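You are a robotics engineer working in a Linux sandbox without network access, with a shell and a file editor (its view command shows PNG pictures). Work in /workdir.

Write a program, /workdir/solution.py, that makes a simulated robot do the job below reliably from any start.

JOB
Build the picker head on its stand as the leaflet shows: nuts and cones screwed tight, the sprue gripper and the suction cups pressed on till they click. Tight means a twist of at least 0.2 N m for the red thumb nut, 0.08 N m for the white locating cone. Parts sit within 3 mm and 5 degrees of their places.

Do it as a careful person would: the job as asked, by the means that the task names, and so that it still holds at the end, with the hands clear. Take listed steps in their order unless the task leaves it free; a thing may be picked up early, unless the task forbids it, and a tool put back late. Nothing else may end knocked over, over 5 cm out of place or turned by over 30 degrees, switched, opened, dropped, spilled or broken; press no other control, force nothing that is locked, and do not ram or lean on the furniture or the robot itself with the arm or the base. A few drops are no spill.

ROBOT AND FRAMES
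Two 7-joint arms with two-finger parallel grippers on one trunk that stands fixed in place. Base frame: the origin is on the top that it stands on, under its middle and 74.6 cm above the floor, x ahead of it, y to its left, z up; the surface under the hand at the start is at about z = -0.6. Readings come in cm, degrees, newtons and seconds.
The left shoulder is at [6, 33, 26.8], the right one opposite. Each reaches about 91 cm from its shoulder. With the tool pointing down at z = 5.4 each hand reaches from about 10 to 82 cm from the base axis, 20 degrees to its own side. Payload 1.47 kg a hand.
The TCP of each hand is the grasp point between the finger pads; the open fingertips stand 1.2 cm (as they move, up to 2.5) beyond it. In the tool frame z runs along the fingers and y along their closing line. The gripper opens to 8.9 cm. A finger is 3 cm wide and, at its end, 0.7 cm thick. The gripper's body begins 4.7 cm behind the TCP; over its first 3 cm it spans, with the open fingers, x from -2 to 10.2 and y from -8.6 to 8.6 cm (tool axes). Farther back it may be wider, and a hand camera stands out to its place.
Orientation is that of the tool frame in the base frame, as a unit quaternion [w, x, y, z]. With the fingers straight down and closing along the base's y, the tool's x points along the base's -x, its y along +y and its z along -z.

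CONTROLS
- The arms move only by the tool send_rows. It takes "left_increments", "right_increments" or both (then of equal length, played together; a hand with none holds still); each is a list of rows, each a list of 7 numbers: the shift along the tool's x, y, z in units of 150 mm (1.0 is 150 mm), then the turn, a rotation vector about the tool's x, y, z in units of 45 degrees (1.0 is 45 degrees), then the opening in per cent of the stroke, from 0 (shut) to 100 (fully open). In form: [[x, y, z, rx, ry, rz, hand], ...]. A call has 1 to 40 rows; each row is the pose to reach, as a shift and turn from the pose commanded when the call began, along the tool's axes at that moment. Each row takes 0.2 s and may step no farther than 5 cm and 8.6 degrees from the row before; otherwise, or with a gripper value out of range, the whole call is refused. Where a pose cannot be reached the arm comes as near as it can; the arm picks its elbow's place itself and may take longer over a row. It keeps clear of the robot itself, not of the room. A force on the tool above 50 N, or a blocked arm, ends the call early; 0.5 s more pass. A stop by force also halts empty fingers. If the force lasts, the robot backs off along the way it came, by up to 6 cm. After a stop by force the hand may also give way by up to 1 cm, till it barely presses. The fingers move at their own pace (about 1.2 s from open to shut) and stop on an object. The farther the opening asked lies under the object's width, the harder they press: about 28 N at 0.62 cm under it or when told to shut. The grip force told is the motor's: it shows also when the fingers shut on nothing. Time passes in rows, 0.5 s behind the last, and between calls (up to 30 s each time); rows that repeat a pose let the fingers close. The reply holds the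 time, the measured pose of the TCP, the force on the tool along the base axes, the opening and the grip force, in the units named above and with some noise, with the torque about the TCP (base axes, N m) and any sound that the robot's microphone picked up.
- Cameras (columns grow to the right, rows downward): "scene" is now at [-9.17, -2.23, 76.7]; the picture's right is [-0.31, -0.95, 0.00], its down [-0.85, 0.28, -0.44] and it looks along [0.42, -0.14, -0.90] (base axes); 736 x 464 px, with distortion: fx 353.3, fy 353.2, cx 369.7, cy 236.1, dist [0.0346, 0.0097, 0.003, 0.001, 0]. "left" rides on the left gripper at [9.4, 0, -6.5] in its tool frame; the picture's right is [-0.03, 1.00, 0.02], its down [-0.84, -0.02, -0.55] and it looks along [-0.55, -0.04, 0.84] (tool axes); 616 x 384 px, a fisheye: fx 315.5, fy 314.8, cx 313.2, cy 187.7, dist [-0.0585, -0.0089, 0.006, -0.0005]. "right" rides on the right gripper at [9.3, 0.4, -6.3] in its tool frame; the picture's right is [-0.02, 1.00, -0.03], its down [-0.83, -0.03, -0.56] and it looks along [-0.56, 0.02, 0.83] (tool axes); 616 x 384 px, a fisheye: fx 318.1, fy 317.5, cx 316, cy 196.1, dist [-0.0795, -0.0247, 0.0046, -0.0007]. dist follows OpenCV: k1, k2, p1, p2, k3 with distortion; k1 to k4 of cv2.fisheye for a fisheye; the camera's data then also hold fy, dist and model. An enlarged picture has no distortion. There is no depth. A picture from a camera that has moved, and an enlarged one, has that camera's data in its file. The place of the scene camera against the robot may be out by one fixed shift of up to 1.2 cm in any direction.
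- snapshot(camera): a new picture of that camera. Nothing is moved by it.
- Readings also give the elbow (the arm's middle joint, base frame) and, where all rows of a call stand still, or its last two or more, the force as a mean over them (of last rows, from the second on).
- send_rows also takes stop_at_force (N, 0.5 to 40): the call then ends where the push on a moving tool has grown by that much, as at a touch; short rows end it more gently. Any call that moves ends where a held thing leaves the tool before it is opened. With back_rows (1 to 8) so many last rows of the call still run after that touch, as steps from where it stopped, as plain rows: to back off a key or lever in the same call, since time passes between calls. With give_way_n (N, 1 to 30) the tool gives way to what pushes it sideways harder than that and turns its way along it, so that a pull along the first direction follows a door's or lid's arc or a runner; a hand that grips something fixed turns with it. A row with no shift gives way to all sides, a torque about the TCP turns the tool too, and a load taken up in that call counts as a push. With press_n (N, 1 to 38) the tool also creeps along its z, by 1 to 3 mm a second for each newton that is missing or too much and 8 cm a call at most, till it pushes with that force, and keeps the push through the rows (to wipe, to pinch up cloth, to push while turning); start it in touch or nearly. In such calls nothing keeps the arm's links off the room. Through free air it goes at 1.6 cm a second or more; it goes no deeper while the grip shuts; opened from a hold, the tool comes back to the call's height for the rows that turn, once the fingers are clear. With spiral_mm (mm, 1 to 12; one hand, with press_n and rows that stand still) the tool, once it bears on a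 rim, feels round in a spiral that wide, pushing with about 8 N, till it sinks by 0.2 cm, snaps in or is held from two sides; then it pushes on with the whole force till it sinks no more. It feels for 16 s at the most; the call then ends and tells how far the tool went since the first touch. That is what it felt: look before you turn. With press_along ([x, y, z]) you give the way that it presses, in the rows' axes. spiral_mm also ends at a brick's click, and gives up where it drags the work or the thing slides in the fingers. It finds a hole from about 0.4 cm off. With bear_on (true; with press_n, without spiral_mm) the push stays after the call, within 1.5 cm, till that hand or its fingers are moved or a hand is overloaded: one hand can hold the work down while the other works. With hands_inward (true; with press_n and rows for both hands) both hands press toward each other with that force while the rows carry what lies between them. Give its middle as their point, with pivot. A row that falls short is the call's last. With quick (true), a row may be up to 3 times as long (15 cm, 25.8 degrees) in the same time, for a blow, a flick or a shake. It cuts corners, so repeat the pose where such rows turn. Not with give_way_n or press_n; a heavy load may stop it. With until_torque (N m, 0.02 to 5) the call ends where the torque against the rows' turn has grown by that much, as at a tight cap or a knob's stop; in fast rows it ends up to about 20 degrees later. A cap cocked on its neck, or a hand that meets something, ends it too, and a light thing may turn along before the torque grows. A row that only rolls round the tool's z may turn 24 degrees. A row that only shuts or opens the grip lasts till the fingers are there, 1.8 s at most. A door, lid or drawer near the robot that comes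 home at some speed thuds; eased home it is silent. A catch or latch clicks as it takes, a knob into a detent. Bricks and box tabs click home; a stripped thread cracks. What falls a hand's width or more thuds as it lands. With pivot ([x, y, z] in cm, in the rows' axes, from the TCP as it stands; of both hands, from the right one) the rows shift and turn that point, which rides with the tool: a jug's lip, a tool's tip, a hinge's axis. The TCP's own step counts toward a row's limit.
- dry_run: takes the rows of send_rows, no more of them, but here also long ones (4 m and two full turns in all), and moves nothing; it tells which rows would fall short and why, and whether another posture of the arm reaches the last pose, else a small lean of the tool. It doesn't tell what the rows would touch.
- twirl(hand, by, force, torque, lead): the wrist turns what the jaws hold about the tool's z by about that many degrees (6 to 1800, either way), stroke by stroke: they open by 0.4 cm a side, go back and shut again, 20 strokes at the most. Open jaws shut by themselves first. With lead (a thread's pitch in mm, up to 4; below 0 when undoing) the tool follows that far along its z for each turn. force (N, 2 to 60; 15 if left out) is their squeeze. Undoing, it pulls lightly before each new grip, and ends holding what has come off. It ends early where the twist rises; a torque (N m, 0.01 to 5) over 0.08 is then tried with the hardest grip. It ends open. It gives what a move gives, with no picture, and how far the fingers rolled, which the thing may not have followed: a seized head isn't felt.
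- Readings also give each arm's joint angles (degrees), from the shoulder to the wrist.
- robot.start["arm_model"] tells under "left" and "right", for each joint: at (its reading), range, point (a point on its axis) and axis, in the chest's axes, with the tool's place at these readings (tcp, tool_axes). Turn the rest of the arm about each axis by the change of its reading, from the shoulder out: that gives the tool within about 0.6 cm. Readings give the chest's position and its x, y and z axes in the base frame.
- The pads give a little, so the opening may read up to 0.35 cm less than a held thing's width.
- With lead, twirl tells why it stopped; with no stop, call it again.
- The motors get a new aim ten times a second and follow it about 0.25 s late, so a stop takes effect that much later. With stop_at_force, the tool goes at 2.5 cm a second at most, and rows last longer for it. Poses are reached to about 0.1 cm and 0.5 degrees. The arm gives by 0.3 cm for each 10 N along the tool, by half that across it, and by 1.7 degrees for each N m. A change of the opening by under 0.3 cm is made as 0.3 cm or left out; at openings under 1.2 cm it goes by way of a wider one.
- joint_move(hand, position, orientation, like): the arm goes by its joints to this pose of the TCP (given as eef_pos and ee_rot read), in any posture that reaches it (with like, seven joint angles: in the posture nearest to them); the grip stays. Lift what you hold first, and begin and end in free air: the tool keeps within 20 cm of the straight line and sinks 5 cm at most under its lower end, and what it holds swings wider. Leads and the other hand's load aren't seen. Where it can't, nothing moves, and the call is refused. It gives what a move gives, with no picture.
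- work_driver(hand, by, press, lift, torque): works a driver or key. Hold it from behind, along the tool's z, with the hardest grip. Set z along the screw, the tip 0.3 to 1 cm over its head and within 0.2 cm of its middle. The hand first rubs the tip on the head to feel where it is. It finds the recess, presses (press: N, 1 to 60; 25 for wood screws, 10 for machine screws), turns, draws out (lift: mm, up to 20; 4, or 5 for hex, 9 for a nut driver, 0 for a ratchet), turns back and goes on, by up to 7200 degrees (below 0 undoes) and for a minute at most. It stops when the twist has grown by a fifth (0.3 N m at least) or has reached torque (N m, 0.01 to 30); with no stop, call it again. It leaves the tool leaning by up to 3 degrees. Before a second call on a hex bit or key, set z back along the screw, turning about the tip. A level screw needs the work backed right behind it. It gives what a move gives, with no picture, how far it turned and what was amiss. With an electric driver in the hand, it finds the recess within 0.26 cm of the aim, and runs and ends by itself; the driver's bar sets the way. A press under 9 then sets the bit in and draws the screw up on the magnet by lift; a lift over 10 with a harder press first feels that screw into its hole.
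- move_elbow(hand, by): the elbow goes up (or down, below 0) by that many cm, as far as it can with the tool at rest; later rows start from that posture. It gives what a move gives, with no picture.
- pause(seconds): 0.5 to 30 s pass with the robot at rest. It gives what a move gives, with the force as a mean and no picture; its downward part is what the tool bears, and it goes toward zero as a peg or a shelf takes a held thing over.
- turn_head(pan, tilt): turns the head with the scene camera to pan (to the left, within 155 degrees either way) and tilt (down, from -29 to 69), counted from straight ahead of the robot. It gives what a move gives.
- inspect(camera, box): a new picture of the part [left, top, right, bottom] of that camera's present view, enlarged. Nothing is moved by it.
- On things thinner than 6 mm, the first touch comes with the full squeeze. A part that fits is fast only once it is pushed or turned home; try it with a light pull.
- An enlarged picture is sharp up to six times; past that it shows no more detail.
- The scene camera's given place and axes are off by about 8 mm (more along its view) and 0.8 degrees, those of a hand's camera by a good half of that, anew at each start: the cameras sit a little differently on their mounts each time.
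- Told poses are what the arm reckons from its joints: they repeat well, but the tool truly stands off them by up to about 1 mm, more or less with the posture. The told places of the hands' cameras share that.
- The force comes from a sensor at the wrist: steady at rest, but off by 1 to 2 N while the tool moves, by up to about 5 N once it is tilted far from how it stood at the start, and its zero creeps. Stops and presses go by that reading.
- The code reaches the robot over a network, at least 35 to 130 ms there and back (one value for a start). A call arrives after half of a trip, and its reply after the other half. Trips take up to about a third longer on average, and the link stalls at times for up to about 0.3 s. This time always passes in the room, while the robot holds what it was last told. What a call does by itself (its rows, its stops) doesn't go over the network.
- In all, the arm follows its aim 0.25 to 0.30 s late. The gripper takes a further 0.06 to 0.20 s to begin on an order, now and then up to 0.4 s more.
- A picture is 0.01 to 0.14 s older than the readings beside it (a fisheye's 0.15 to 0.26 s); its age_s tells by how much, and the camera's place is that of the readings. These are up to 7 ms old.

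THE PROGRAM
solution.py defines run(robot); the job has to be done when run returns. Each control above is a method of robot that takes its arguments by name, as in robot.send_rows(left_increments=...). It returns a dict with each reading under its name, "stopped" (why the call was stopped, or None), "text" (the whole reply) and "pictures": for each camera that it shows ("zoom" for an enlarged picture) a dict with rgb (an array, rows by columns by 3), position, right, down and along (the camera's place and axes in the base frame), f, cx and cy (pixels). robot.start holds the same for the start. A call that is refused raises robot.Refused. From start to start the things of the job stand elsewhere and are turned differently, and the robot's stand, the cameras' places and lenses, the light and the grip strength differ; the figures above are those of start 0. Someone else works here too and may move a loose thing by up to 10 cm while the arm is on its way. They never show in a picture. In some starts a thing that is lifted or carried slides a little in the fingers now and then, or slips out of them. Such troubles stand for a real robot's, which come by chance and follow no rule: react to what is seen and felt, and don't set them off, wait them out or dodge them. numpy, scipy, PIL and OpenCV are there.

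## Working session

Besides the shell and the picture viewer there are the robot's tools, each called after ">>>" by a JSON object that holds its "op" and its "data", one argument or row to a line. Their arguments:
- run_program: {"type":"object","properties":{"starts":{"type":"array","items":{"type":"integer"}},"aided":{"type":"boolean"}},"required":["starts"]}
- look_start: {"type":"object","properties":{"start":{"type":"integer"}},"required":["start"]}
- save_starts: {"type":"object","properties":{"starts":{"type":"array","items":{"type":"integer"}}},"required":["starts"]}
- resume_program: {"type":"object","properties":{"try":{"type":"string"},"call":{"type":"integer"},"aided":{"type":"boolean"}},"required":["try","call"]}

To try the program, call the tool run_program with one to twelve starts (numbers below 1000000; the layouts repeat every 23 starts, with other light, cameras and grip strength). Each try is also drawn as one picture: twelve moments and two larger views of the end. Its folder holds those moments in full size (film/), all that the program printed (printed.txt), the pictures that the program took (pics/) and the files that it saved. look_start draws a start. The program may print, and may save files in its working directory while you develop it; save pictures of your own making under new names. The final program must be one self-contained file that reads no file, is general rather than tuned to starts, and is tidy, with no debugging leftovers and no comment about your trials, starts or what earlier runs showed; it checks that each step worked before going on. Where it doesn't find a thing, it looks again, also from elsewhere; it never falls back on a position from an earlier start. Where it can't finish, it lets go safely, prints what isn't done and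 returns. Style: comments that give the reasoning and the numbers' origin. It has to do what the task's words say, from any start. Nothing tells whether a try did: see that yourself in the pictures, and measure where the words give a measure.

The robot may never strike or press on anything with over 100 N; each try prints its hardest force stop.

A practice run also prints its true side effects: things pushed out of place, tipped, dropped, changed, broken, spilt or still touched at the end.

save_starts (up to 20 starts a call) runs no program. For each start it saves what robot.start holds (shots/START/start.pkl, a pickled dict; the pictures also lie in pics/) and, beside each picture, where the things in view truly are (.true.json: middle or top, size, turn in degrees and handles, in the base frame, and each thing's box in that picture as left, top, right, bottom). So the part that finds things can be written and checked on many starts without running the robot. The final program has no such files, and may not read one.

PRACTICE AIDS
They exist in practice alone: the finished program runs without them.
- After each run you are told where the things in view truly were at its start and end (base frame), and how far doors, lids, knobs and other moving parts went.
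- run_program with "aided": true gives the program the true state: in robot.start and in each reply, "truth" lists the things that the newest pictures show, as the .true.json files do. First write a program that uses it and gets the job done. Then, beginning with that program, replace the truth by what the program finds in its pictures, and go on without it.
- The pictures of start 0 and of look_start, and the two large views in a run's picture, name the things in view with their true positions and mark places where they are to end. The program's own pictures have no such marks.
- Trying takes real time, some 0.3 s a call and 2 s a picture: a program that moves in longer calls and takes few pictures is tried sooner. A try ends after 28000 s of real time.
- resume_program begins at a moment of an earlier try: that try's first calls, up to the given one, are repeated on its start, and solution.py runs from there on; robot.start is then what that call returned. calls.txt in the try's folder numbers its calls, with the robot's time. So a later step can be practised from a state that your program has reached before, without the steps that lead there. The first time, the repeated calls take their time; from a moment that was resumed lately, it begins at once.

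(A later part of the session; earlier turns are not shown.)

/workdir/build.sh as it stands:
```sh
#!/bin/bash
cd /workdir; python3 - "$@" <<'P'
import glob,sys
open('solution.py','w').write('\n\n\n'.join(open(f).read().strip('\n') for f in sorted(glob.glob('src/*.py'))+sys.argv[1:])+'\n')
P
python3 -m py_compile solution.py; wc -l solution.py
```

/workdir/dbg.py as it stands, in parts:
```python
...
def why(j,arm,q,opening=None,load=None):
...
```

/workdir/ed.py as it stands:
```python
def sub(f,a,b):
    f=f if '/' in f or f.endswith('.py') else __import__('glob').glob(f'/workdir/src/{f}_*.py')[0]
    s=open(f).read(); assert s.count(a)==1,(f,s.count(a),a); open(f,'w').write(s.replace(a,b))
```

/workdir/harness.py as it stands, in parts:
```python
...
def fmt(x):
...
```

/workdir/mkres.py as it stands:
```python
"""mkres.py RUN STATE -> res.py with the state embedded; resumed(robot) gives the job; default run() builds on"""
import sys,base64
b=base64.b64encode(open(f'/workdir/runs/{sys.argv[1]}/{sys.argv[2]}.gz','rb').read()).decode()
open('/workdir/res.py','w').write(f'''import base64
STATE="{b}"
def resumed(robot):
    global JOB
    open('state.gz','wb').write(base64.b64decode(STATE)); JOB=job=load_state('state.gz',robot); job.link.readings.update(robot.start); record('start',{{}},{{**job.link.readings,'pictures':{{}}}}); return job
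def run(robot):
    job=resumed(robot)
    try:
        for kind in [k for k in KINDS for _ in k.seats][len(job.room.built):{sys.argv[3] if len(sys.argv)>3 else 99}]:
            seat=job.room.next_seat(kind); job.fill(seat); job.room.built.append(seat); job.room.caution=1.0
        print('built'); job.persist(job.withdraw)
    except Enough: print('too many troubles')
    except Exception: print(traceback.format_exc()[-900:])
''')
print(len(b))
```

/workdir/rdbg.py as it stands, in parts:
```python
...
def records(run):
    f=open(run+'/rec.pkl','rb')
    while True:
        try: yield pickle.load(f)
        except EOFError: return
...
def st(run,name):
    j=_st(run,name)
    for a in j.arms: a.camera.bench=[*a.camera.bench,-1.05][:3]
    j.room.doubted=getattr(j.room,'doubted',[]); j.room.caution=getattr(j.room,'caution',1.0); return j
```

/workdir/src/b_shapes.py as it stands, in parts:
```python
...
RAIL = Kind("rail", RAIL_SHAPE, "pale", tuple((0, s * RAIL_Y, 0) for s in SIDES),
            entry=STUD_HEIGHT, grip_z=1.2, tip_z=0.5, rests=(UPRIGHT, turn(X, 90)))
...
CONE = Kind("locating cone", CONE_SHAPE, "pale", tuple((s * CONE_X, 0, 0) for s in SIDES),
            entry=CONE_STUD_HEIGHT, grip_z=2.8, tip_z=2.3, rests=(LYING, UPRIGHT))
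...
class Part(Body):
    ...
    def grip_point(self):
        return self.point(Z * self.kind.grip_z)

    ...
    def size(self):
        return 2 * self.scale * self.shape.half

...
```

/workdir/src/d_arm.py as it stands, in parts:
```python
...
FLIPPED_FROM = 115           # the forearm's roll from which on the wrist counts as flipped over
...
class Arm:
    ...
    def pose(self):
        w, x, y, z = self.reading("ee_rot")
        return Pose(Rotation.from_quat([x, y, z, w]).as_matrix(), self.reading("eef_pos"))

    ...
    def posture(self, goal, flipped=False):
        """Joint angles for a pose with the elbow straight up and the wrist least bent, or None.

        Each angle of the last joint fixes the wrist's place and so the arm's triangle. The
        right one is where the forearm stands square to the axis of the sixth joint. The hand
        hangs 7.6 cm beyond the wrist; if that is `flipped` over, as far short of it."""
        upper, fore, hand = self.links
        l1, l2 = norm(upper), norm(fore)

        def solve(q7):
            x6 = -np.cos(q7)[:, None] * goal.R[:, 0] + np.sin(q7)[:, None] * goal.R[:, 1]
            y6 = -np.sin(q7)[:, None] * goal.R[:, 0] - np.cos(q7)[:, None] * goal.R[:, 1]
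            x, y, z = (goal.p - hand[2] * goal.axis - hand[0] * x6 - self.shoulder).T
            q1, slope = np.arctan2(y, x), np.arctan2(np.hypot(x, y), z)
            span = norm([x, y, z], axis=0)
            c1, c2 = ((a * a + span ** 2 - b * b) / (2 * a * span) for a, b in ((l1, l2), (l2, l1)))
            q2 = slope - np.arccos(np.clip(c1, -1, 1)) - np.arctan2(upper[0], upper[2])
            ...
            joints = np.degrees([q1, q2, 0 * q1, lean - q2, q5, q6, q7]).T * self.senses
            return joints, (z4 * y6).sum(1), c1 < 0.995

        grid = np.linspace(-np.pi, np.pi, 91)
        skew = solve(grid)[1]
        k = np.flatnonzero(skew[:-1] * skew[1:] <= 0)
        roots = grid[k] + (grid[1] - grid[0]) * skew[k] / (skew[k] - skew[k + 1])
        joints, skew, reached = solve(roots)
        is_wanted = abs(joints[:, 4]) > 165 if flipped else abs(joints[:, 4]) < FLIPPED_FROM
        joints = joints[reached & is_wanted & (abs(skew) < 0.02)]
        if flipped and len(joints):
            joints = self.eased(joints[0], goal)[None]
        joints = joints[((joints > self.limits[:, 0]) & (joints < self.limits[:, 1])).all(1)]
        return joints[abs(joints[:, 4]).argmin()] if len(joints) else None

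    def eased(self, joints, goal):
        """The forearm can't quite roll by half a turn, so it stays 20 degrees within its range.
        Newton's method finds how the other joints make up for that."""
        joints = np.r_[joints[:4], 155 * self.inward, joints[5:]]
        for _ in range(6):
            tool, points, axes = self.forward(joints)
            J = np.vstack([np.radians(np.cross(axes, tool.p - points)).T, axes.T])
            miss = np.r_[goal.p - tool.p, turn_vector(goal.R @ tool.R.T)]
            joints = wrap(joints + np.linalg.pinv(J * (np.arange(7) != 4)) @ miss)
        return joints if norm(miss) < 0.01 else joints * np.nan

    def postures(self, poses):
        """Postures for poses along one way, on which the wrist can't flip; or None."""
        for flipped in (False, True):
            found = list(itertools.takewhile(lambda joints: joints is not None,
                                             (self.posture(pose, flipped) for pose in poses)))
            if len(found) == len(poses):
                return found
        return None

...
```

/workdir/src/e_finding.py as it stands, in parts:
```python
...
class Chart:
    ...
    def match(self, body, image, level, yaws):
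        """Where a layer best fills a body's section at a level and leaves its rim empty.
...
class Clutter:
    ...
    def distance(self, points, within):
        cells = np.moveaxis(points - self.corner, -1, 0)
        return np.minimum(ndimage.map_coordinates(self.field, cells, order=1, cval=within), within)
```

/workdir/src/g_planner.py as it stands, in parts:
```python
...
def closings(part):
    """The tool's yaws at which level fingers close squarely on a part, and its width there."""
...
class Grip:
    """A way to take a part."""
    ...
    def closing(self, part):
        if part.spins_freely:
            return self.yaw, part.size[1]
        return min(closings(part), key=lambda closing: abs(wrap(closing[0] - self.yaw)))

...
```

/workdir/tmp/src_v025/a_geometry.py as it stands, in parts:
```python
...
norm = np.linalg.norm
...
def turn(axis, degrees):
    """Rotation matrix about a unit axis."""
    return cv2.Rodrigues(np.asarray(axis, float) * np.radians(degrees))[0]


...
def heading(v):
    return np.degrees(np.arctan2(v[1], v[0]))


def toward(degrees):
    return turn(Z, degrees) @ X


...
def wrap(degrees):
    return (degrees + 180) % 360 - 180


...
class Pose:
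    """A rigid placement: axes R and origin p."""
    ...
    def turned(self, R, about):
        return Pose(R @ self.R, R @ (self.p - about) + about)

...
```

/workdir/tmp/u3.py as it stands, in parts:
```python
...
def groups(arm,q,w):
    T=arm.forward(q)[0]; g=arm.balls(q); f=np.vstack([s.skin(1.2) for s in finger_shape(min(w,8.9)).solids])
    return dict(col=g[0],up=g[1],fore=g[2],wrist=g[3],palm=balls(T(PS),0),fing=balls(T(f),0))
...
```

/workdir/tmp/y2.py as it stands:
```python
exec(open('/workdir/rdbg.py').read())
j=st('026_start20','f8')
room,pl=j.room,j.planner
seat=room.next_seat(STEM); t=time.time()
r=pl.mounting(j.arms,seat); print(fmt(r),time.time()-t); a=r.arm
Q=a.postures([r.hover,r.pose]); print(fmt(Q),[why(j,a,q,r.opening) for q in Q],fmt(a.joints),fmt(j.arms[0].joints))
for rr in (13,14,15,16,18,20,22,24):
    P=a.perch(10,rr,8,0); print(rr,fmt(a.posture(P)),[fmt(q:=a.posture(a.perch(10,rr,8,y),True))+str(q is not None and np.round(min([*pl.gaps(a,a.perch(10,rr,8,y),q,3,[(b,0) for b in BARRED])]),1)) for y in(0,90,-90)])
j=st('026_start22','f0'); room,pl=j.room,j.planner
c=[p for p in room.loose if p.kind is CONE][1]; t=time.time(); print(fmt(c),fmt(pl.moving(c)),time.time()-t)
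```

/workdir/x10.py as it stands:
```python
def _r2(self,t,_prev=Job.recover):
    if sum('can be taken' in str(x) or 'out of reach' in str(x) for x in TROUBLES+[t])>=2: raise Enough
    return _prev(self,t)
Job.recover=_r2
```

```bash
cd /workdir && PYTHONPATH=. python3 - <<'P'
from ed import sub
s=open('src/d_arm.py').read()
a=s.index('    def eased('); b=s.index('    def postures(')
open('src/d_arm.py','w').write(s[:a]+s[b:])
sub('d','''        is_wanted = abs(joints[:, 4]) > 165 if flipped else abs(joints[:, 4]) < FLIPPED_FROM
        joints = joints[reached & is_wanted & (abs(skew) < 0.02)]
        if flipped and len(joints):
            joints = self.eased(joints[0], goal)[None]
''','''        is_wanted = (abs(joints[:, 4]) > FLIPPED_FROM) == flipped
        joints = joints[reached & is_wanted & (abs(skew) < 0.02)]
        for angles in joints[:, :3] if flipped else ():
            q1, q2, _ = angles * self.senses[:3]
            euler = Rotation.from_matrix(tilt @ turn(Z, q1) @ turn(Y, q2)).as_euler("ZYZ", True)
            angles[:] = wrap(euler * [1, -1, 1] + [180, 0, 180]) * self.senses[:3]
''')
sub('d','''        hangs 7.6 cm beyond the wrist; if that is `flipped` over, as far short of it."""
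        upper, fore, hand = self.links
        l1, l2 = norm(upper), norm(fore)
''','''        hangs 7.6 cm beyond the wrist, or, with the wrist `flipped` over, as far short of it.
        The forearm can't quite roll that half turn, so the whole arm then leans a little."""
        upper, fore, hand = self.links
        l1, l2 = norm(upper), norm(fore)
        if flipped:
            tilt = turn(toward(heading(goal.p - self.shoulder)), 9 * self.inward)
            goal = goal.turned(tilt.T, self.shoulder)
''')
P
python3 tmp/y2.py | cut -c1-400
```

```text
R[23.69 -39.66 8.64]y-120p0o2.6c7.5 0.5945377349853516
([10 -24 -22 147 169 -56 115] [27 -14 -40 155 165 -37 119]) [[], ['fing-rail@[23.85 -32.84 4.96]/0:0.1']] [-12 -37 -3 157 -1 60 -134] [-77 -14 1 103 0 91 -0]
13 None ['[42 -24 -22 166 165 -37 -157]1.1', '[42 -24 -22 166 165 -37 113]0.4', '[42 -24 -22 166 165 -37 -67]0.4']
14 None ['[44 -22 -25 164 165 -36 -157]2.0', '[44 -22 -25 164 165 -36 113]1.0', '[44 -22 -25 164 165 -36 -67]1.0']
15 None ['[46 -20 -27 162 165 -36 -158]2.0', '[46 -20 -27 162 165 -36 112]1.6', '[46 -20 -27 162 165 -36 -68]1.6']
16 None ['[49 -18 -31 161 165 -36 -158]2.0', '[49 -18 -31 161 165 -36 112]2.0', '[49 -18 -31 161 165 -36 -68]2.0']
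18 None ['[56 -14 -39 157 165 -36 -159]2.0', '[56 -14 -39 157 165 -36 111]2.0', '[56 -14 -39 157 165 -36 -69]2.0']
20 None ['[67 -12 -51 153 165 -36 -160]2.0', '[67 -12 -51 153 165 -36 110]2.0', '[67 -12 -51 153 165 -36 -70]2.0']
22 [10 -39 0 177 -0 42 -0] ['[84 -10 -67 149 165 -36 -161]2.0', '[84 -10 -67 149 165 -36 109]2.0', '[84 -10 -67 149 165 -36 -71]2.0']
24 [10 -32 0 173 -0 39 -0] ['[104 -9 -88 145 165 -36 -162]2.0', '[104 -9 -88 145 165 -36 108]2.0', '[104 -9 -88 145 165 -36 -72]2.0']
cone@[13.04 -25.63 0.09]/90 None 20.455234050750732
```

```bash
cd /workdir && python3 mkres.py 026_start20 f8 && ./build.sh harness.py res.py x10.py; cat > tmp/y3.py <<'E'
exec(open('/workdir/rdbg.py').read())
j=st('026_start22','f0'); room,pl=j.room,j.planner; a=j.arms[0]
c=[p for p in room.loose if p.kind is CONE][1]; print(fmt(c),fmt(c.pose.axis),fmt(c.grip_point),closings(c)); room.loose.remove(c)
for yaw,w in closings(c):
  for pitch in (0,27,-27,-35,40):
    for aside in (0,1.2,-1.2) if w<3 else (0,):
        g=Grip(yaw,pitch,aside); P=g.pose(c); q=a.posture(P)
        if q is not None: print(f'{yaw:.0f}',pitch,aside,[re.sub(r'body@|y0.0k1.000','',x) for x in why(j,a,q,w+.6) if float(x.split(':')[-1])<0])
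E
python3 tmp/y3.py | cut -c1-200
```

```text
3405580
2719 solution.py
cone@[13.04 -25.63 0.09]/90 [0.93 0.37 0.00] [12.58 -25.81 0.09] [(np.float64(-158.52815808050315), np.float64(1.960674192433344)), (np.float64(21.471841919496867), np.float64(1.960674192433344)), (np
-159 0 0 ['palm-[6.00 -33.00 0.00]:-1.8', 'palm-other:-1.7', 'wrist-other:-0.1']
-159 0 1.2 ['fing-[6.00 -33.00 0.00]:-0.7', 'palm-[6.00 -33.00 0.00]:-2.1', 'palm-other:-2.5', 'wrist-other:-1.1']
-159 0 -1.2 ['palm-[6.00 -33.00 0.00]:-1.4', 'palm-other:-0.7']
-159 27 0 ['fing-[6.00 -33.00 0.00]:-0.4', 'palm-[6.00 -33.00 0.00]:-3.8', 'palm-other:-5.0', 'wrist-other:-4.8']
-159 27 1.2 ['fing-[6.00 -33.00 0.00]:-1.5', 'palm-[6.00 -33.00 0.00]:-4.3', 'palm-other:-4.8', 'wrist-other:-4.7']
-159 27 -1.2 ['palm-[6.00 -33.00 0.00]:-3.8', 'palm-other:-4.6', 'wrist-other:-5.2']
-159 -27 0 ['fing-[6.00 -33.00 0.00]:-0.2', 'palm-[28.07 -22.80 3.43]y86.9k0.980:-1.2', 'palm-[28.07 -22.80 3.43]y86.9k0.980:-0.2']
-159 -27 1.2 ['fing-[6.00 -33.00 0.00]:-0.6', 'fing-[6.00 -33.00 0.00]:-1.3', 'palm-[28.07 -22.80 3.43]y86.9k0.980:-1.2', 'palm-[28.07 -22.80 3.43]y86.9k0.980:-0.2', 'palm-[6.00 -33.00 0.00]:-0.2']
-159 -27 -1.2 ['palm-[28.07 -22.80 3.43]y86.9k0.980:-1.2', 'palm-[28.07 -22.80 3.43]y86.9k0.980:-0.2']
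-159 -35 0 ['fing-[6.00 -33.00 0.00]:-0.2', 'palm-[28.07 -22.80 3.43]y86.9k0.980:-1.3', 'palm-[28.07 -22.80 3.43]y86.9k0.980:-1.6']
-159 -35 1.2 ['fing-[6.00 -33.00 0.00]:-0.3', 'fing-[6.00 -33.00 0.00]:-1.4', 'palm-[28.07 -22.80 3.43]y86.9k0.980:-1.3', 'palm-[28.07 -22.80 3.43]y86.9k0.980:-1.6']
-159 -35 -1.2 ['palm-[28.07 -22.80 3.43]y86.9k0.980:-1.3', 'palm-[28.07 -22.80 3.43]y86.9k0.980:-1.6']
-159 40 0 ['fing-[6.00 -33.00 0.00]:-0.7', 'palm-[6.00 -33.00 0.00]:-0.5', 'palm-[6.00 -33.00 0.00]:-5.4', 'palm-other:-5.0', 'wrist-other:-4.1']
-159 40 1.2 ['fing-[6.00 -33.00 0.00]:-0.1', 'fing-[6.00 -33.00 0.00]:-1.8', 'palm-[6.00 -33.00 0.00]:-0.9', 'palm-[6.00 -33.00 0.00]:-5.4', 'palm-other:-4.6', 'wrist-other:-3.4']
-159 40 -1.2 ['palm-[6.00 -33.00 0.00]:-5.4', 'palm-other:-4.8', 'wrist-other:-4.6']
21 0 0 ['palm-[6.00 -33.00 0.00]:-2.9', 'palm-other:-2.7', 'wrist-other:-0.1']
21 0 1.2 ['palm-[6.00 -33.00 0.00]:-2.9', 'palm-other:-2.7']
21 0 -1.2 ['fing-[6.00 -33.00 0.00]:-0.7', 'palm-[6.00 -33.00 0.00]:-2.9', 'palm-other:-2.7', 'wrist-other:-1.1']
21 27 0 ['fing-[6.00 -33.00 0.00]:-0.2', 'palm-other:-1.7']
21 27 1.2 ['palm-[28.07 -22.80 3.43]y86.9k0.980:-0.1', 'palm-other:-1.0']
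21 27 -1.2 ['fing-[6.00 -33.00 0.00]:-0.6', 'fing-[6.00 -33.00 0.00]:-1.3', 'palm-[6.00 -33.00 0.00]:-0.2', 'palm-other:-2.3']
21 -27 0 ['fing-[6.00 -33.00 0.00]:-0.4', 'palm-[6.00 -33.00 0.00]:-2.1', 'palm-[6.00 -33.00 0.00]:-4.6', 'palm-other:-4.9', 'wrist-other:-4.8']
21 -27 1.2 ['palm-[6.00 -33.00 0.00]:-1.6', 'palm-[6.00 -33.00 0.00]:-4.7', 'palm-other:-4.7', 'wrist-other:-5.2']
21 -27 -1.2 ['fing-[6.00 -33.00 0.00]:-1.5', 'palm-[6.00 -33.00 0.00]:-2.9', 'palm-[6.00 -33.00 0.00]:-4.7', 'palm-other:-4.9', 'wrist-other:-4.7']
21 -35 0 ['fing-[6.00 -33.00 0.00]:-0.5', 'palm-[6.00 -33.00 0.00]:-3.1', 'palm-[6.00 -33.00 0.00]:-4.9', 'palm-other:-5.0', 'wrist-other:-4.5']
21 -35 1.2 ['palm-[6.00 -33.00 0.00]:-2.5', 'palm-[6.00 -33.00 0.00]:-4.9', 'palm-other:-4.7', 'wrist-other:-4.7']
21 -35 -1.2 ['fing-[6.00 -33.00 0.00]:-1.7', 'palm-[6.00 -33.00 0.00]:-3.6', 'palm-[6.00 -33.00 0.00]:-5.2', 'palm-other:-4.6', 'wrist-other:-4.0']
21 40 0 ['fing-[6.00 -33.00 0.00]:-0.2', 'palm-[28.07 -22.80 3.43]y86.9k0.980:-0.7', 'palm-other:-0.1']
21 40 1.2 ['palm-[28.07 -22.80 3.43]y86.9k0.980:-0.7']
21 40 -1.2 ['fing-[6.00 -33.00 0.00]:-0.3', 'fing-[6.00 -33.00 0.00]:-1.3', 'palm-[28.07 -22.80 3.43]y86.9k0.980:-0.4', 'palm-other:-1.0']
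-69 0 0 ['fing-[6.00 -33.00 0.00]:-0.7', 'fing-[6.00 -33.00 0.00]:-1.5', 'palm-[6.00 -33.00 0.00]:-3.9', 'palm-other:-2.0']
-69 -27 0 ['fing-[6.00 -33.00 0.00]:-0.7', 'fing-[6.00 -33.00 0.00]:-1.7', 'palm-[6.00 -33.00 0.00]:-1.9']
-69 -35 0 ['fing-[6.00 -33.00 0.00]:-0.6', 'fing-[6.00 -33.00 0.00]:-1.7', 'palm-[6.00 -33.00 0.00]:-1.6']
111 0 0 ['fing-[6.00 -33.00 0.00]:-0.7', 'fing-[6.00 -33.00 0.00]:-1.5', 'palm-[6.00 -33.00 0.00]:-3.9', 'palm-other:-1.9']
111 27 0 ['fing-[6.00 -33.00 0.00]:-0.7', 'fing-[6.00 -33.00 0.00]:-1.7', 'palm-[6.00 -33.00 0.00]:-1.9']
111 -27 0 ['fing-[6.00 -33.00 0.00]:-0.6', 'fing-[6.00 -33.00 0.00]:-2.0', 'palm-[6.00 -33.00 0.00]:-5.4', 'palm-other:-4.5', 'wrist-other:-4.6']
111 40 0 ['fing-[6.00 -33.00 0.00]:-0.6', 'fing-[6.00 -33.00 0.00]:-1.7', 'palm-[6.00 -33.00 0.00]:-1.4']
```

>>> {"op": "resume_program", "data": {
  "try": "026_start20",
  "call": 687,
  "aided": true
}}

```text
start 20: the program ran to its end; ended at 2227 s after 376 calls; force stops 0; side effects: none; picture: runs/028_start20/film.png
truly, at the start (base frame, cm): aluminium rail middle [25.3, 1.7, 0.9], turned 173.0 degrees; aluminium rail middle [38.8, -21.7, 0.9], turned 94.0 degrees; brass cup stem middle [19.4, -32.6, 2.2], turned -110.0 degrees; brass cup stem middle [26.1, -46.3, 2.2], turned -125.0 degrees; brass cup stem middle [20.3, -45.8, 2.2], turned -169.0 degrees; brass cup stem middle [51.0, -62.6, 2.2], turned -84.0 degrees; red thumb nut middle [28.9, -43.2, 0.7], turned -45.0 degrees; white locating cone middle [10.8, -22.2, 0.9], turned 56.0 degrees; red thumb nut middle [16.9, -28.9, 0.7], turned -92.0 degrees; white locating cone middle [30.9, -63.5, 0.9], turned 120.0 degrees; blue suction cup middle [43.5, -21.1, 1.1],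 turned -115.0 degrees; blue suction cup middle [19.3, -61.2, 1.1], turned -78.0 degrees; blue suction cup middle [45.0, -66.0, 1.1], turned -109.0 degrees; blue suction cup middle [13.2, -15.0, 1.1], turned 35.0 degrees; sprue gripper middle [34.4, -6.8, 0.9], turned 96.0 degrees; stem rack middle [35.4, -59.2, 1.3], turned -38.0 degrees
truly, at the end (base frame, cm): aluminium rail middle [32.7, -33.0, 5.0], turned -92.0 degrees; aluminium rail middle [23.8, -32.9, 5.0], turned 89.0 degrees; brass cup stem middle [32.9, -26.2, 5.8], turned 130.0 degrees; brass cup stem middle [32.5, -39.9, 5.8], turned 40.0 degrees; brass cup stem middle [23.7, -39.7, 5.8], turned -4.0 degrees; brass cup stem middle [24.0, -26.0, 5.8], turned -13.0 degrees; red thumb nut middle [32.7, -33.0, 6.6], turned 164.0 degrees; white locating cone middle [28.2, -37.0, 7.1], turned 155.0 degrees; red thumb nut middle [23.8, -32.8, 6.6], turned 32.0 degrees; white locating cone middle [28.4, -28.9, 7.1], turned 38.0 degrees; blue suction cup middle [24.0, -26.0, 8.3], turned 8.0 degrees; blue suction cup middle [23.7, -39.7, 8.3], turned 163.0 degrees; blue suction cup middle [32.5, -39.9, 8.3], turned 37.0 degrees; blue suction cup middle [32.9, -26.2, 8.3], turned -10.0 degrees; sprue gripper middle [28.3, -32.9, 6.6], turned 88.0 degrees; orange paper sensor middle [28.6, 73.6, 1.7], turned -83.0 degrees
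built
```

```bash
cd /workdir; python3 lg.py 028; grep -n "UNLIKE" runs/028_start20/log.txt | cut -c1-200 | head; python3 - <<'P'
import re
L=open('/workdir/runs/028_start20/log.txt').read().split('\n')
for l in L:
    m=re.match(r' *\. (\d+)',l)
    if m and 14<=int(m[1])<=48: print(re.sub(r' +',' ',l)[:150])
P
cat > tmp/y4.py <<'E'
exec(open('/workdir/rdbg.py').read())
n=-1;out=[]
for c,a,r in records('/workdir/runs/'+ARGS[0]):
    if isinstance(r,str): continue
    n+=1
    if c in('send_rows','twirl') and ('right_increments' in a or a.get('hand')=='right') and int(ARGS[1])<=n<=int(ARGS[2]) and (c=='twirl' or len(a['right_increments'])>2): print(n,c,fmt(np.array(r['right_joint angles'])),r['right_elbow'],r['right_eef_pos'])
E
python3 tmp/y4.py 028_start20 14 48
```

```text
## 028_start20
223 . REFUSED joint_move right [28.667157050767486 -59.620681484490476 19.564944478535633] the robot refused: it found no way there; nothing moved
fills [] spirals 5 end 375
126:. 135 1880.8 joint_move R [-32.57 -43.49 39.98] F [0.6, -1.5, -0.4] w 2.92 0.0 [-159 -14 -5 103 -1 91 1] UNLIKE [-165 -14 -0 103 -0 91 0]
145:. 156 1916.7 joint_move L [42.64 61.57 36.14] F [1.3, 1.0, -0.1] w 6.04 0.1 [-18 -3 -19 98 -1 84 4] UNLIKE [-38 -2 0 98 -0 84 4]
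307:. 330 2145.9 joint_move R [-32.59 -43.33 40.02] F [0.8, -1.9, 0.3] w 6.0 0.0 [-160 -14 -5 103 -1 91 1] UNLIKE [-165 -14 -0 103 -0 91 0]
346:. 372 2219.3 joint_move L [42.69 61.48 36.07] F [1.5, 0.6, 0.0] w 6.0 0.0 [-18 -3 -19 98 -1 84 4] UNLIKE [-38 -2 0 98 -0 85 3]
. 14 1659.0 rows R 3 [20.50 -45.90 12.01] F [1.0, -0.9, 0.1] w 1.56 26.0
. 15 1664.6 joint_move R [23.65 -39.67 18.02] F [0.7, -0.9, 0.1] w 1.56 26.2 [6 -24 -20 147 170 -56 114]
. 16 dry_run R 4
. 17 1666.1 rows R 4 [23.70 -39.65 13.35] F [0.7, -0.9, 0.3] w 1.56 26.3
. 19 inspect R {'box': [214, 172, 394, 352]}
. 20 inspect R {'box': [150, 0, 530, 380]}
. 21 1669.4 rows R 5 {'stop_at_force': 4} [23.91 -39.61 11.25] F [0.7, -1.1, 0.0] w 1.56 26.2
. 22 1670.2 rows R 1 {'stop_at_force': 4} [23.90 -39.63 11.24] F [0.7, -1.1, 0.5] w 1.56 26.5
. 23 1671.8 rows R 14 {'stop_at_force': 4} [23.92 -39.61 10.86] F [0.1, -1.6, 1.1] w 1.56 26.2 STOP: stopped in row 5 (right hand): the force on the t
. 24 1677.3 rows R 2 {'press_n': 6, 'spiral_mm': 2} [23.85 -39.72 8.67] F [0.6, -0.7, 1.2] w 1.56 26.2 STOP: stopped in row 2 (right hand): it sank an
. 25 1678.7 rows R 1 [23.85 -39.72 8.66] F [0.5, -0.9, 0.7] w 2.52 0.1
. 26 1680.3 rows R 5 [23.85 -39.74 11.44] F [0.8, -0.6, 0.4] w 2.52 0.0
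. 27 1681.7 rows R 4 [23.88 -39.71 18.02] F [0.5, -0.9, 0.6] w 2.52 0.0
. 28 dry_run R 4
. 29 1683.7 rows R 1 [23.88 -39.71 18.02] F [0.5, -0.9, 0.6] w 6.04 0.0
. 31 inspect R {'box': [166, 0, 474, 308]}
. 32 inspect R {'box': [247, 98, 375, 226]}
. 33 1693.7 cpu6 rows L 1 [16.34 71.59 39.98] F [0.8, 1.1, 0.2] w 3.0 0.1
. 34 1702.4 cpu7 joint_move R [50.06 -44.20 29.86] F [0.8, -1.1, 0.2] w 6.04 0.1 [16 -21 -16 134 132 -19 80]
. 35 1704.0 joint_move R [59.68 -18.73 46.60] F [1.0, -0.9, 0.1] w 6.04 0.1 [24 -19 -9 125 85 18 57]
. 36 1705.7 joint_move R [44.72 1.40 45.55] F [0.3, -1.0, 0.5] w 6.04 0.1 [34 -16 -4 114 43 54 28]
. 37 1707.4 joint_move R [34.29 -4.73 40.02] F [0.4, -1.4, 0.7] w 6.04 0.0 [43 -13 1 103 0 91 -0]
. 38 1708.7 joint_move L [44.00 66.84 48.11] F [0.0, 1.2, 0.8] w 3.0 0.1 [-52 -11 1 98 23 70 21]
. 39 1710.4 joint_move L [41.25 47.74 35.46] F [0.8, 1.4, 0.2] w 3.0 0.1 [-25 -17 0 113 3 86 56]
. 40 1712.6 joint_move L [28.51 18.07 22.49] F [1.0, 1.6, -0.4] w 3.0 0.1 [19 -18 0 135 15 89 -14]
. 41 1714.4 joint_move L [22.38 18.64 16.41] F [0.8, 1.0, 0.0] w 3.0 0.0 [42 -28 2 152 -2 77 39]
. 42 1716.3 joint_move L [18.98 18.40 11.50] F [0.5, 0.6, 0.5] w 3.0 0.1 [66 -37 3 169 -19 64 92]
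. 43 1717.8 joint_move L [21.19 0.05 17.73] F [0.1, 0.9, 0.7] w 3.0 0.1 [66 -9 6 135 -12 65 87]
. 44 1719.4 joint_move L [21.66 -17.90 17.59] F [0.6, 1.0, -0.1] w 3.0 0.1 [72 18 3 101 -7 66 84]
. 45 1720.9 joint_move L [19.33 -32.53 11.93] F [0.7, 1.1, 0.1] w 3.0 0.1 [78 46 1 67 -1 66 79]
. 46 dry_run L 3
. 48 inspect L {'box': [229, 94, 409, 275]}
14 send_rows [1 -18 -35 152 165 -44 -96] [1.01, -36.12, 56.0] [20.5, -45.9, 12.01]
17 send_rows [6 -18 -22 151 171 -46 113] [1.6, -35.39, 56.1] [23.7, -39.65, 13.35]
21 send_rows [7 -15 -23 152 172 -42 111] [3.2, -35.38, 56.31] [23.91, -39.61, 11.25]
23 send_rows [7 -15 -24 153 172 -41 109] [3.3, -35.5, 56.3] [23.92, -39.61, 10.86]
26 send_rows [6 -16 -24 152 172 -42 110] [2.89, -35.5, 56.3] [23.85, -39.74, 11.44]
27 send_rows [6 -24 -20 147 171 -55 112] [-1.11, -35.51, 55.58] [23.88, -39.71, 18.02]
```

```bash
cd /workdir && PYTHONPATH=. python3 - <<'P'
from ed import sub
sub('g','''    rise: float = 0              # the share of its usual depth that the grip gives up
''','''    rise: float = 0              # the share of its usual depth that the grip gives up
    roll: float = 0              # the hand's lean toward one of its fingers
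''')
sub('g','''    def serves_to_mount(self, part):
        most_aside = 3 if part.kind is RAIL else 0.95
        return (not self.pitch and not self.rise and abs(self.aside) < most_aside
                and self.closing(part)[1] == part.size[1])
''','''    def bites(self, part):
        """Farther aside than 1.2 cm, the pads miss a part unless it is still thick there."""
        middle = part.grip_point + self.aside * toward(self.closing(part)[0])
        return abs(self.aside) < 1.2 or part.distance(middle[None]) < -0.65

    def serves_to_mount(self, part):
        most_aside = 3 if part.kind is RAIL else 0.95
        return (not (self.pitch or self.rise or self.roll) and abs(self.aside) < most_aside
                and self.closing(part)[1] == part.size[1])
''')
sub('g','''        pads reach it with a corner, which goes deeper, but stays 2.2 mm over the bench."""
        yaw, width = self.closing(part)
        depth = part.grip_point[2] - part.bottom - (0.22 if self.pitch else 0.3)
''','''        pads reach it with a corner, which goes deeper, but stays 2.2 mm over the bench."""
        yaw, width = self.closing(part)
        dip = (width / 2 + 1) * abs(np.sin(np.radians(self.roll)))
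        depth = max(part.grip_point[2] - part.bottom - (0.22 if self.pitch else 0.3) - dip, 0.3)
''')
sub('g','''        return Pose(R, part.grip_point - R @ in_tool + self.aside * toward(yaw))
''','''        level = Pose(R, part.grip_point - R @ in_tool + self.aside * toward(yaw))
        return level.turned(turn(toward(yaw), self.roll), part.grip_point)
''')
sub('g','''        most = 7.4 if part.kind is RAIL else 1.2       # farther aside, the pads would miss it

        def options(grips):
            for grip in filter(suits, grips):
''','''        most = 7.4 if part.kind is RAIL else 1.2       # so far aside, a grip is a poor one

        def options(grips):
            for grip in filter(suits, (grip for grip in grips if grip.bites(part))):
''')
sub('g','''                    cost = (abs(grip.pitch) / 40 + 2.6 * (grip.aside / most) ** 2
''','''                    cost = (abs(grip.pitch) / 40 + abs(grip.roll) / 8
                            + 2.6 * min(abs(grip.aside) / most, 1) ** 2
''')
sub('g','''        odd = self.random.uniform([0, -37, -most, 0], [360, 55, most, 0.8], (1200 * try_hard, 4))
        odd[::3, 1::2] = 0
''','''        far = most if part.spins_freely else max(most, 2.5)
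        odd = self.random.uniform([0, -37, -far, 0, -15], [360, 55, far, 0.8, 15],
                                  (1500 * try_hard, 5))
        odd[::3, [1, 3, 4]] = odd[1::3, 4] = odd[2::3, 4 if part.spins_freely else 3] = 0
''')
P
sed -i '/^for rr in/,+1d' tmp/y2.py; python3 tmp/y2.py | tail -1 | cut -c1-300
python3 - <<'P'
import re,glob,numpy as np
for f in sorted(glob.glob('/workdir/runs/0[12][0-9]_*/log.txt')):
    L=open(f).read().split('\n')
    if any('FORCED' in l for l in L): continue
    for i,l in enumerate(L):
        if 'TROUBLE' in l and 'left the fingers' in l:
            calls=[x for x in L[max(i-40,0):i] if re.match(r' *\. \d+ .*\] F',x)]
            k=next((k for k in range(len(calls)-1,0,-1) if float(re.search(r' w [\d.]+ ([\d.]+)',calls[k-1])[1])>3),len(calls)-1)
            pos=lambda x:np.array(re.search(r'\[(\S+) (\S+) (\S+)\] F',x).groups(),float); tm=lambda x:float(x.split()[2])
            name=l.split(' left the')[0].split()[-1]
            new=[]
            prev=' '.join(x for x in L[:i] if 'MAP' in x or 'locate' in x or 'direct' in x)
            old=np.array(re.findall(name+r'@\[(\S+) (\S+) (\S+)\]',prev),float)
            nxt=next((x for x in L[i:] if '< direct' in x),'')
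            for m in re.finditer(name+r'@\[(\S+) (\S+) (\S+)\]/(\d+)',nxt.split(') =')[0].split('(')[-1] if nxt else ''):
                p=np.array(m.groups()[:3],float)
                if np.linalg.norm(old-p,axis=1).min()>1: new.append((p.round(0).tolist(),int(m[4])))
            print(f[14:-8],name,'jm' if 'joint_move' in calls[k] else 'rows',pos(calls[k-1]).round(0),pos(calls[k]).round(0),f'{tm(calls[k])-tm(calls[k-1]):.1f}s',new,'STOP' if 'STOP' in calls[k] else '')
P
```

```text
cone@[13.04 -25.63 0.09]/90 None 16.635452032089233
015_start2 stem rows [20. 10. 17.] [20. 10. 17.] 29.1s [] 
015_start2 stem rows [30. 11.  7.] [30. 11.  7.] 1.3s [] 
015_start4 cone rows [18.  6.  3.] [18.  6.  3.] 1.3s [] 
017_start3 cone rows [ 25. -29.   4.] [ 25. -29.   9.] 1.3s [] STOP
017_start3 cone jm [35. 18. 11.] [ -4. -70.  41.] 2.5s [] 
017_start3 cone jm [32.  3. 16.] [ 28. -13.  16.] 1.9s [] STOP
017_start7 nut jm [ 36. -44.  22.] [ 38. -41.  22.] 1.4s [] STOP
017_start7 stem jm [ 39. -28.  11.] [ 33. -17.  32.] 3.0s [] STOP
018_start3 cone jm [ 25. -29.  14.] [ 28. -26.  14.] 1.3s [] STOP
019_start2 cup rows [14.  1.  2.] [14.  1.  5.] 1.7s [] STOP
024_start46 stem rows [ 25. -52.   5.] [ 25. -52.   7.] 1.2s [] 
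024_start47 stem rows [ 15. -42.   4.] [ 15. -42.   6.] 1.5s [] 
024_start47 stem rows [17.  3.  5.] [17.  3.  7.] 1.4s [] STOP
024_start53 rail jm [ 25. -11.   9.] [ 41. -13.  40.] 2.7s [([25.0, -17.0, 4.0], 156)] 
024_start53 gripper jm [ 24. -57.  15.] [ 36. -44.  13.] 2.3s [([30.0, -48.0, 1.0], 90)] STOP
024_start53 gripper jm [ 30. -48.   9.] [16. 72. 40.] 8.1s [([30.0, -49.0, 0.0], 90)] 
024_start71 stem jm [42. 13. 12.] [ 6. 73. 40.] 2.0s [] 
024_start71 stem jm [-8.  8. 12.] [-8.  9. 11.] 3.6s [] STOP
024_start71 stem rows [-8.  8.  7.] [-8.  8. 12.] 1.2s [] STOP
026_start19 gripper rows [ 18. -54.   5.] [ 18. -54.  10.] 1.5s [] STOP
026_start19 stem jm [ 21. -21.  16.] [17. -7. 11.] 3.5s [] STOP
```

```bash
cd /workdir && ls && wc -l src/*.py
```

```text
__pycache__
base0.py
build.sh
cases.py
dbg.py
dev.py
ed.py
harness.py
kin0.py
lg.py
main.py
mdbg.py
meas.py
meas1.py
meas2.py
mkres.py
mkset.py
mock.py
mont.py
pics
rdbg.py
replay.py
res.py
rp.py
runs
shots
solution.py
src
start0
t1.py
tmp
tr.py
x1.py
x10.py
x11.py
x2.py
x7.py
x8.py
x9.py
xlib.py
   351 src/a_geometry.py
   189 src/b_shapes.py
   261 src/c_vision.py
   272 src/d_arm.py
   315 src/e_finding.py
   150 src/f_room.py
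   463 src/g_planner.py
   617 src/h_job.py
  2618 total
```

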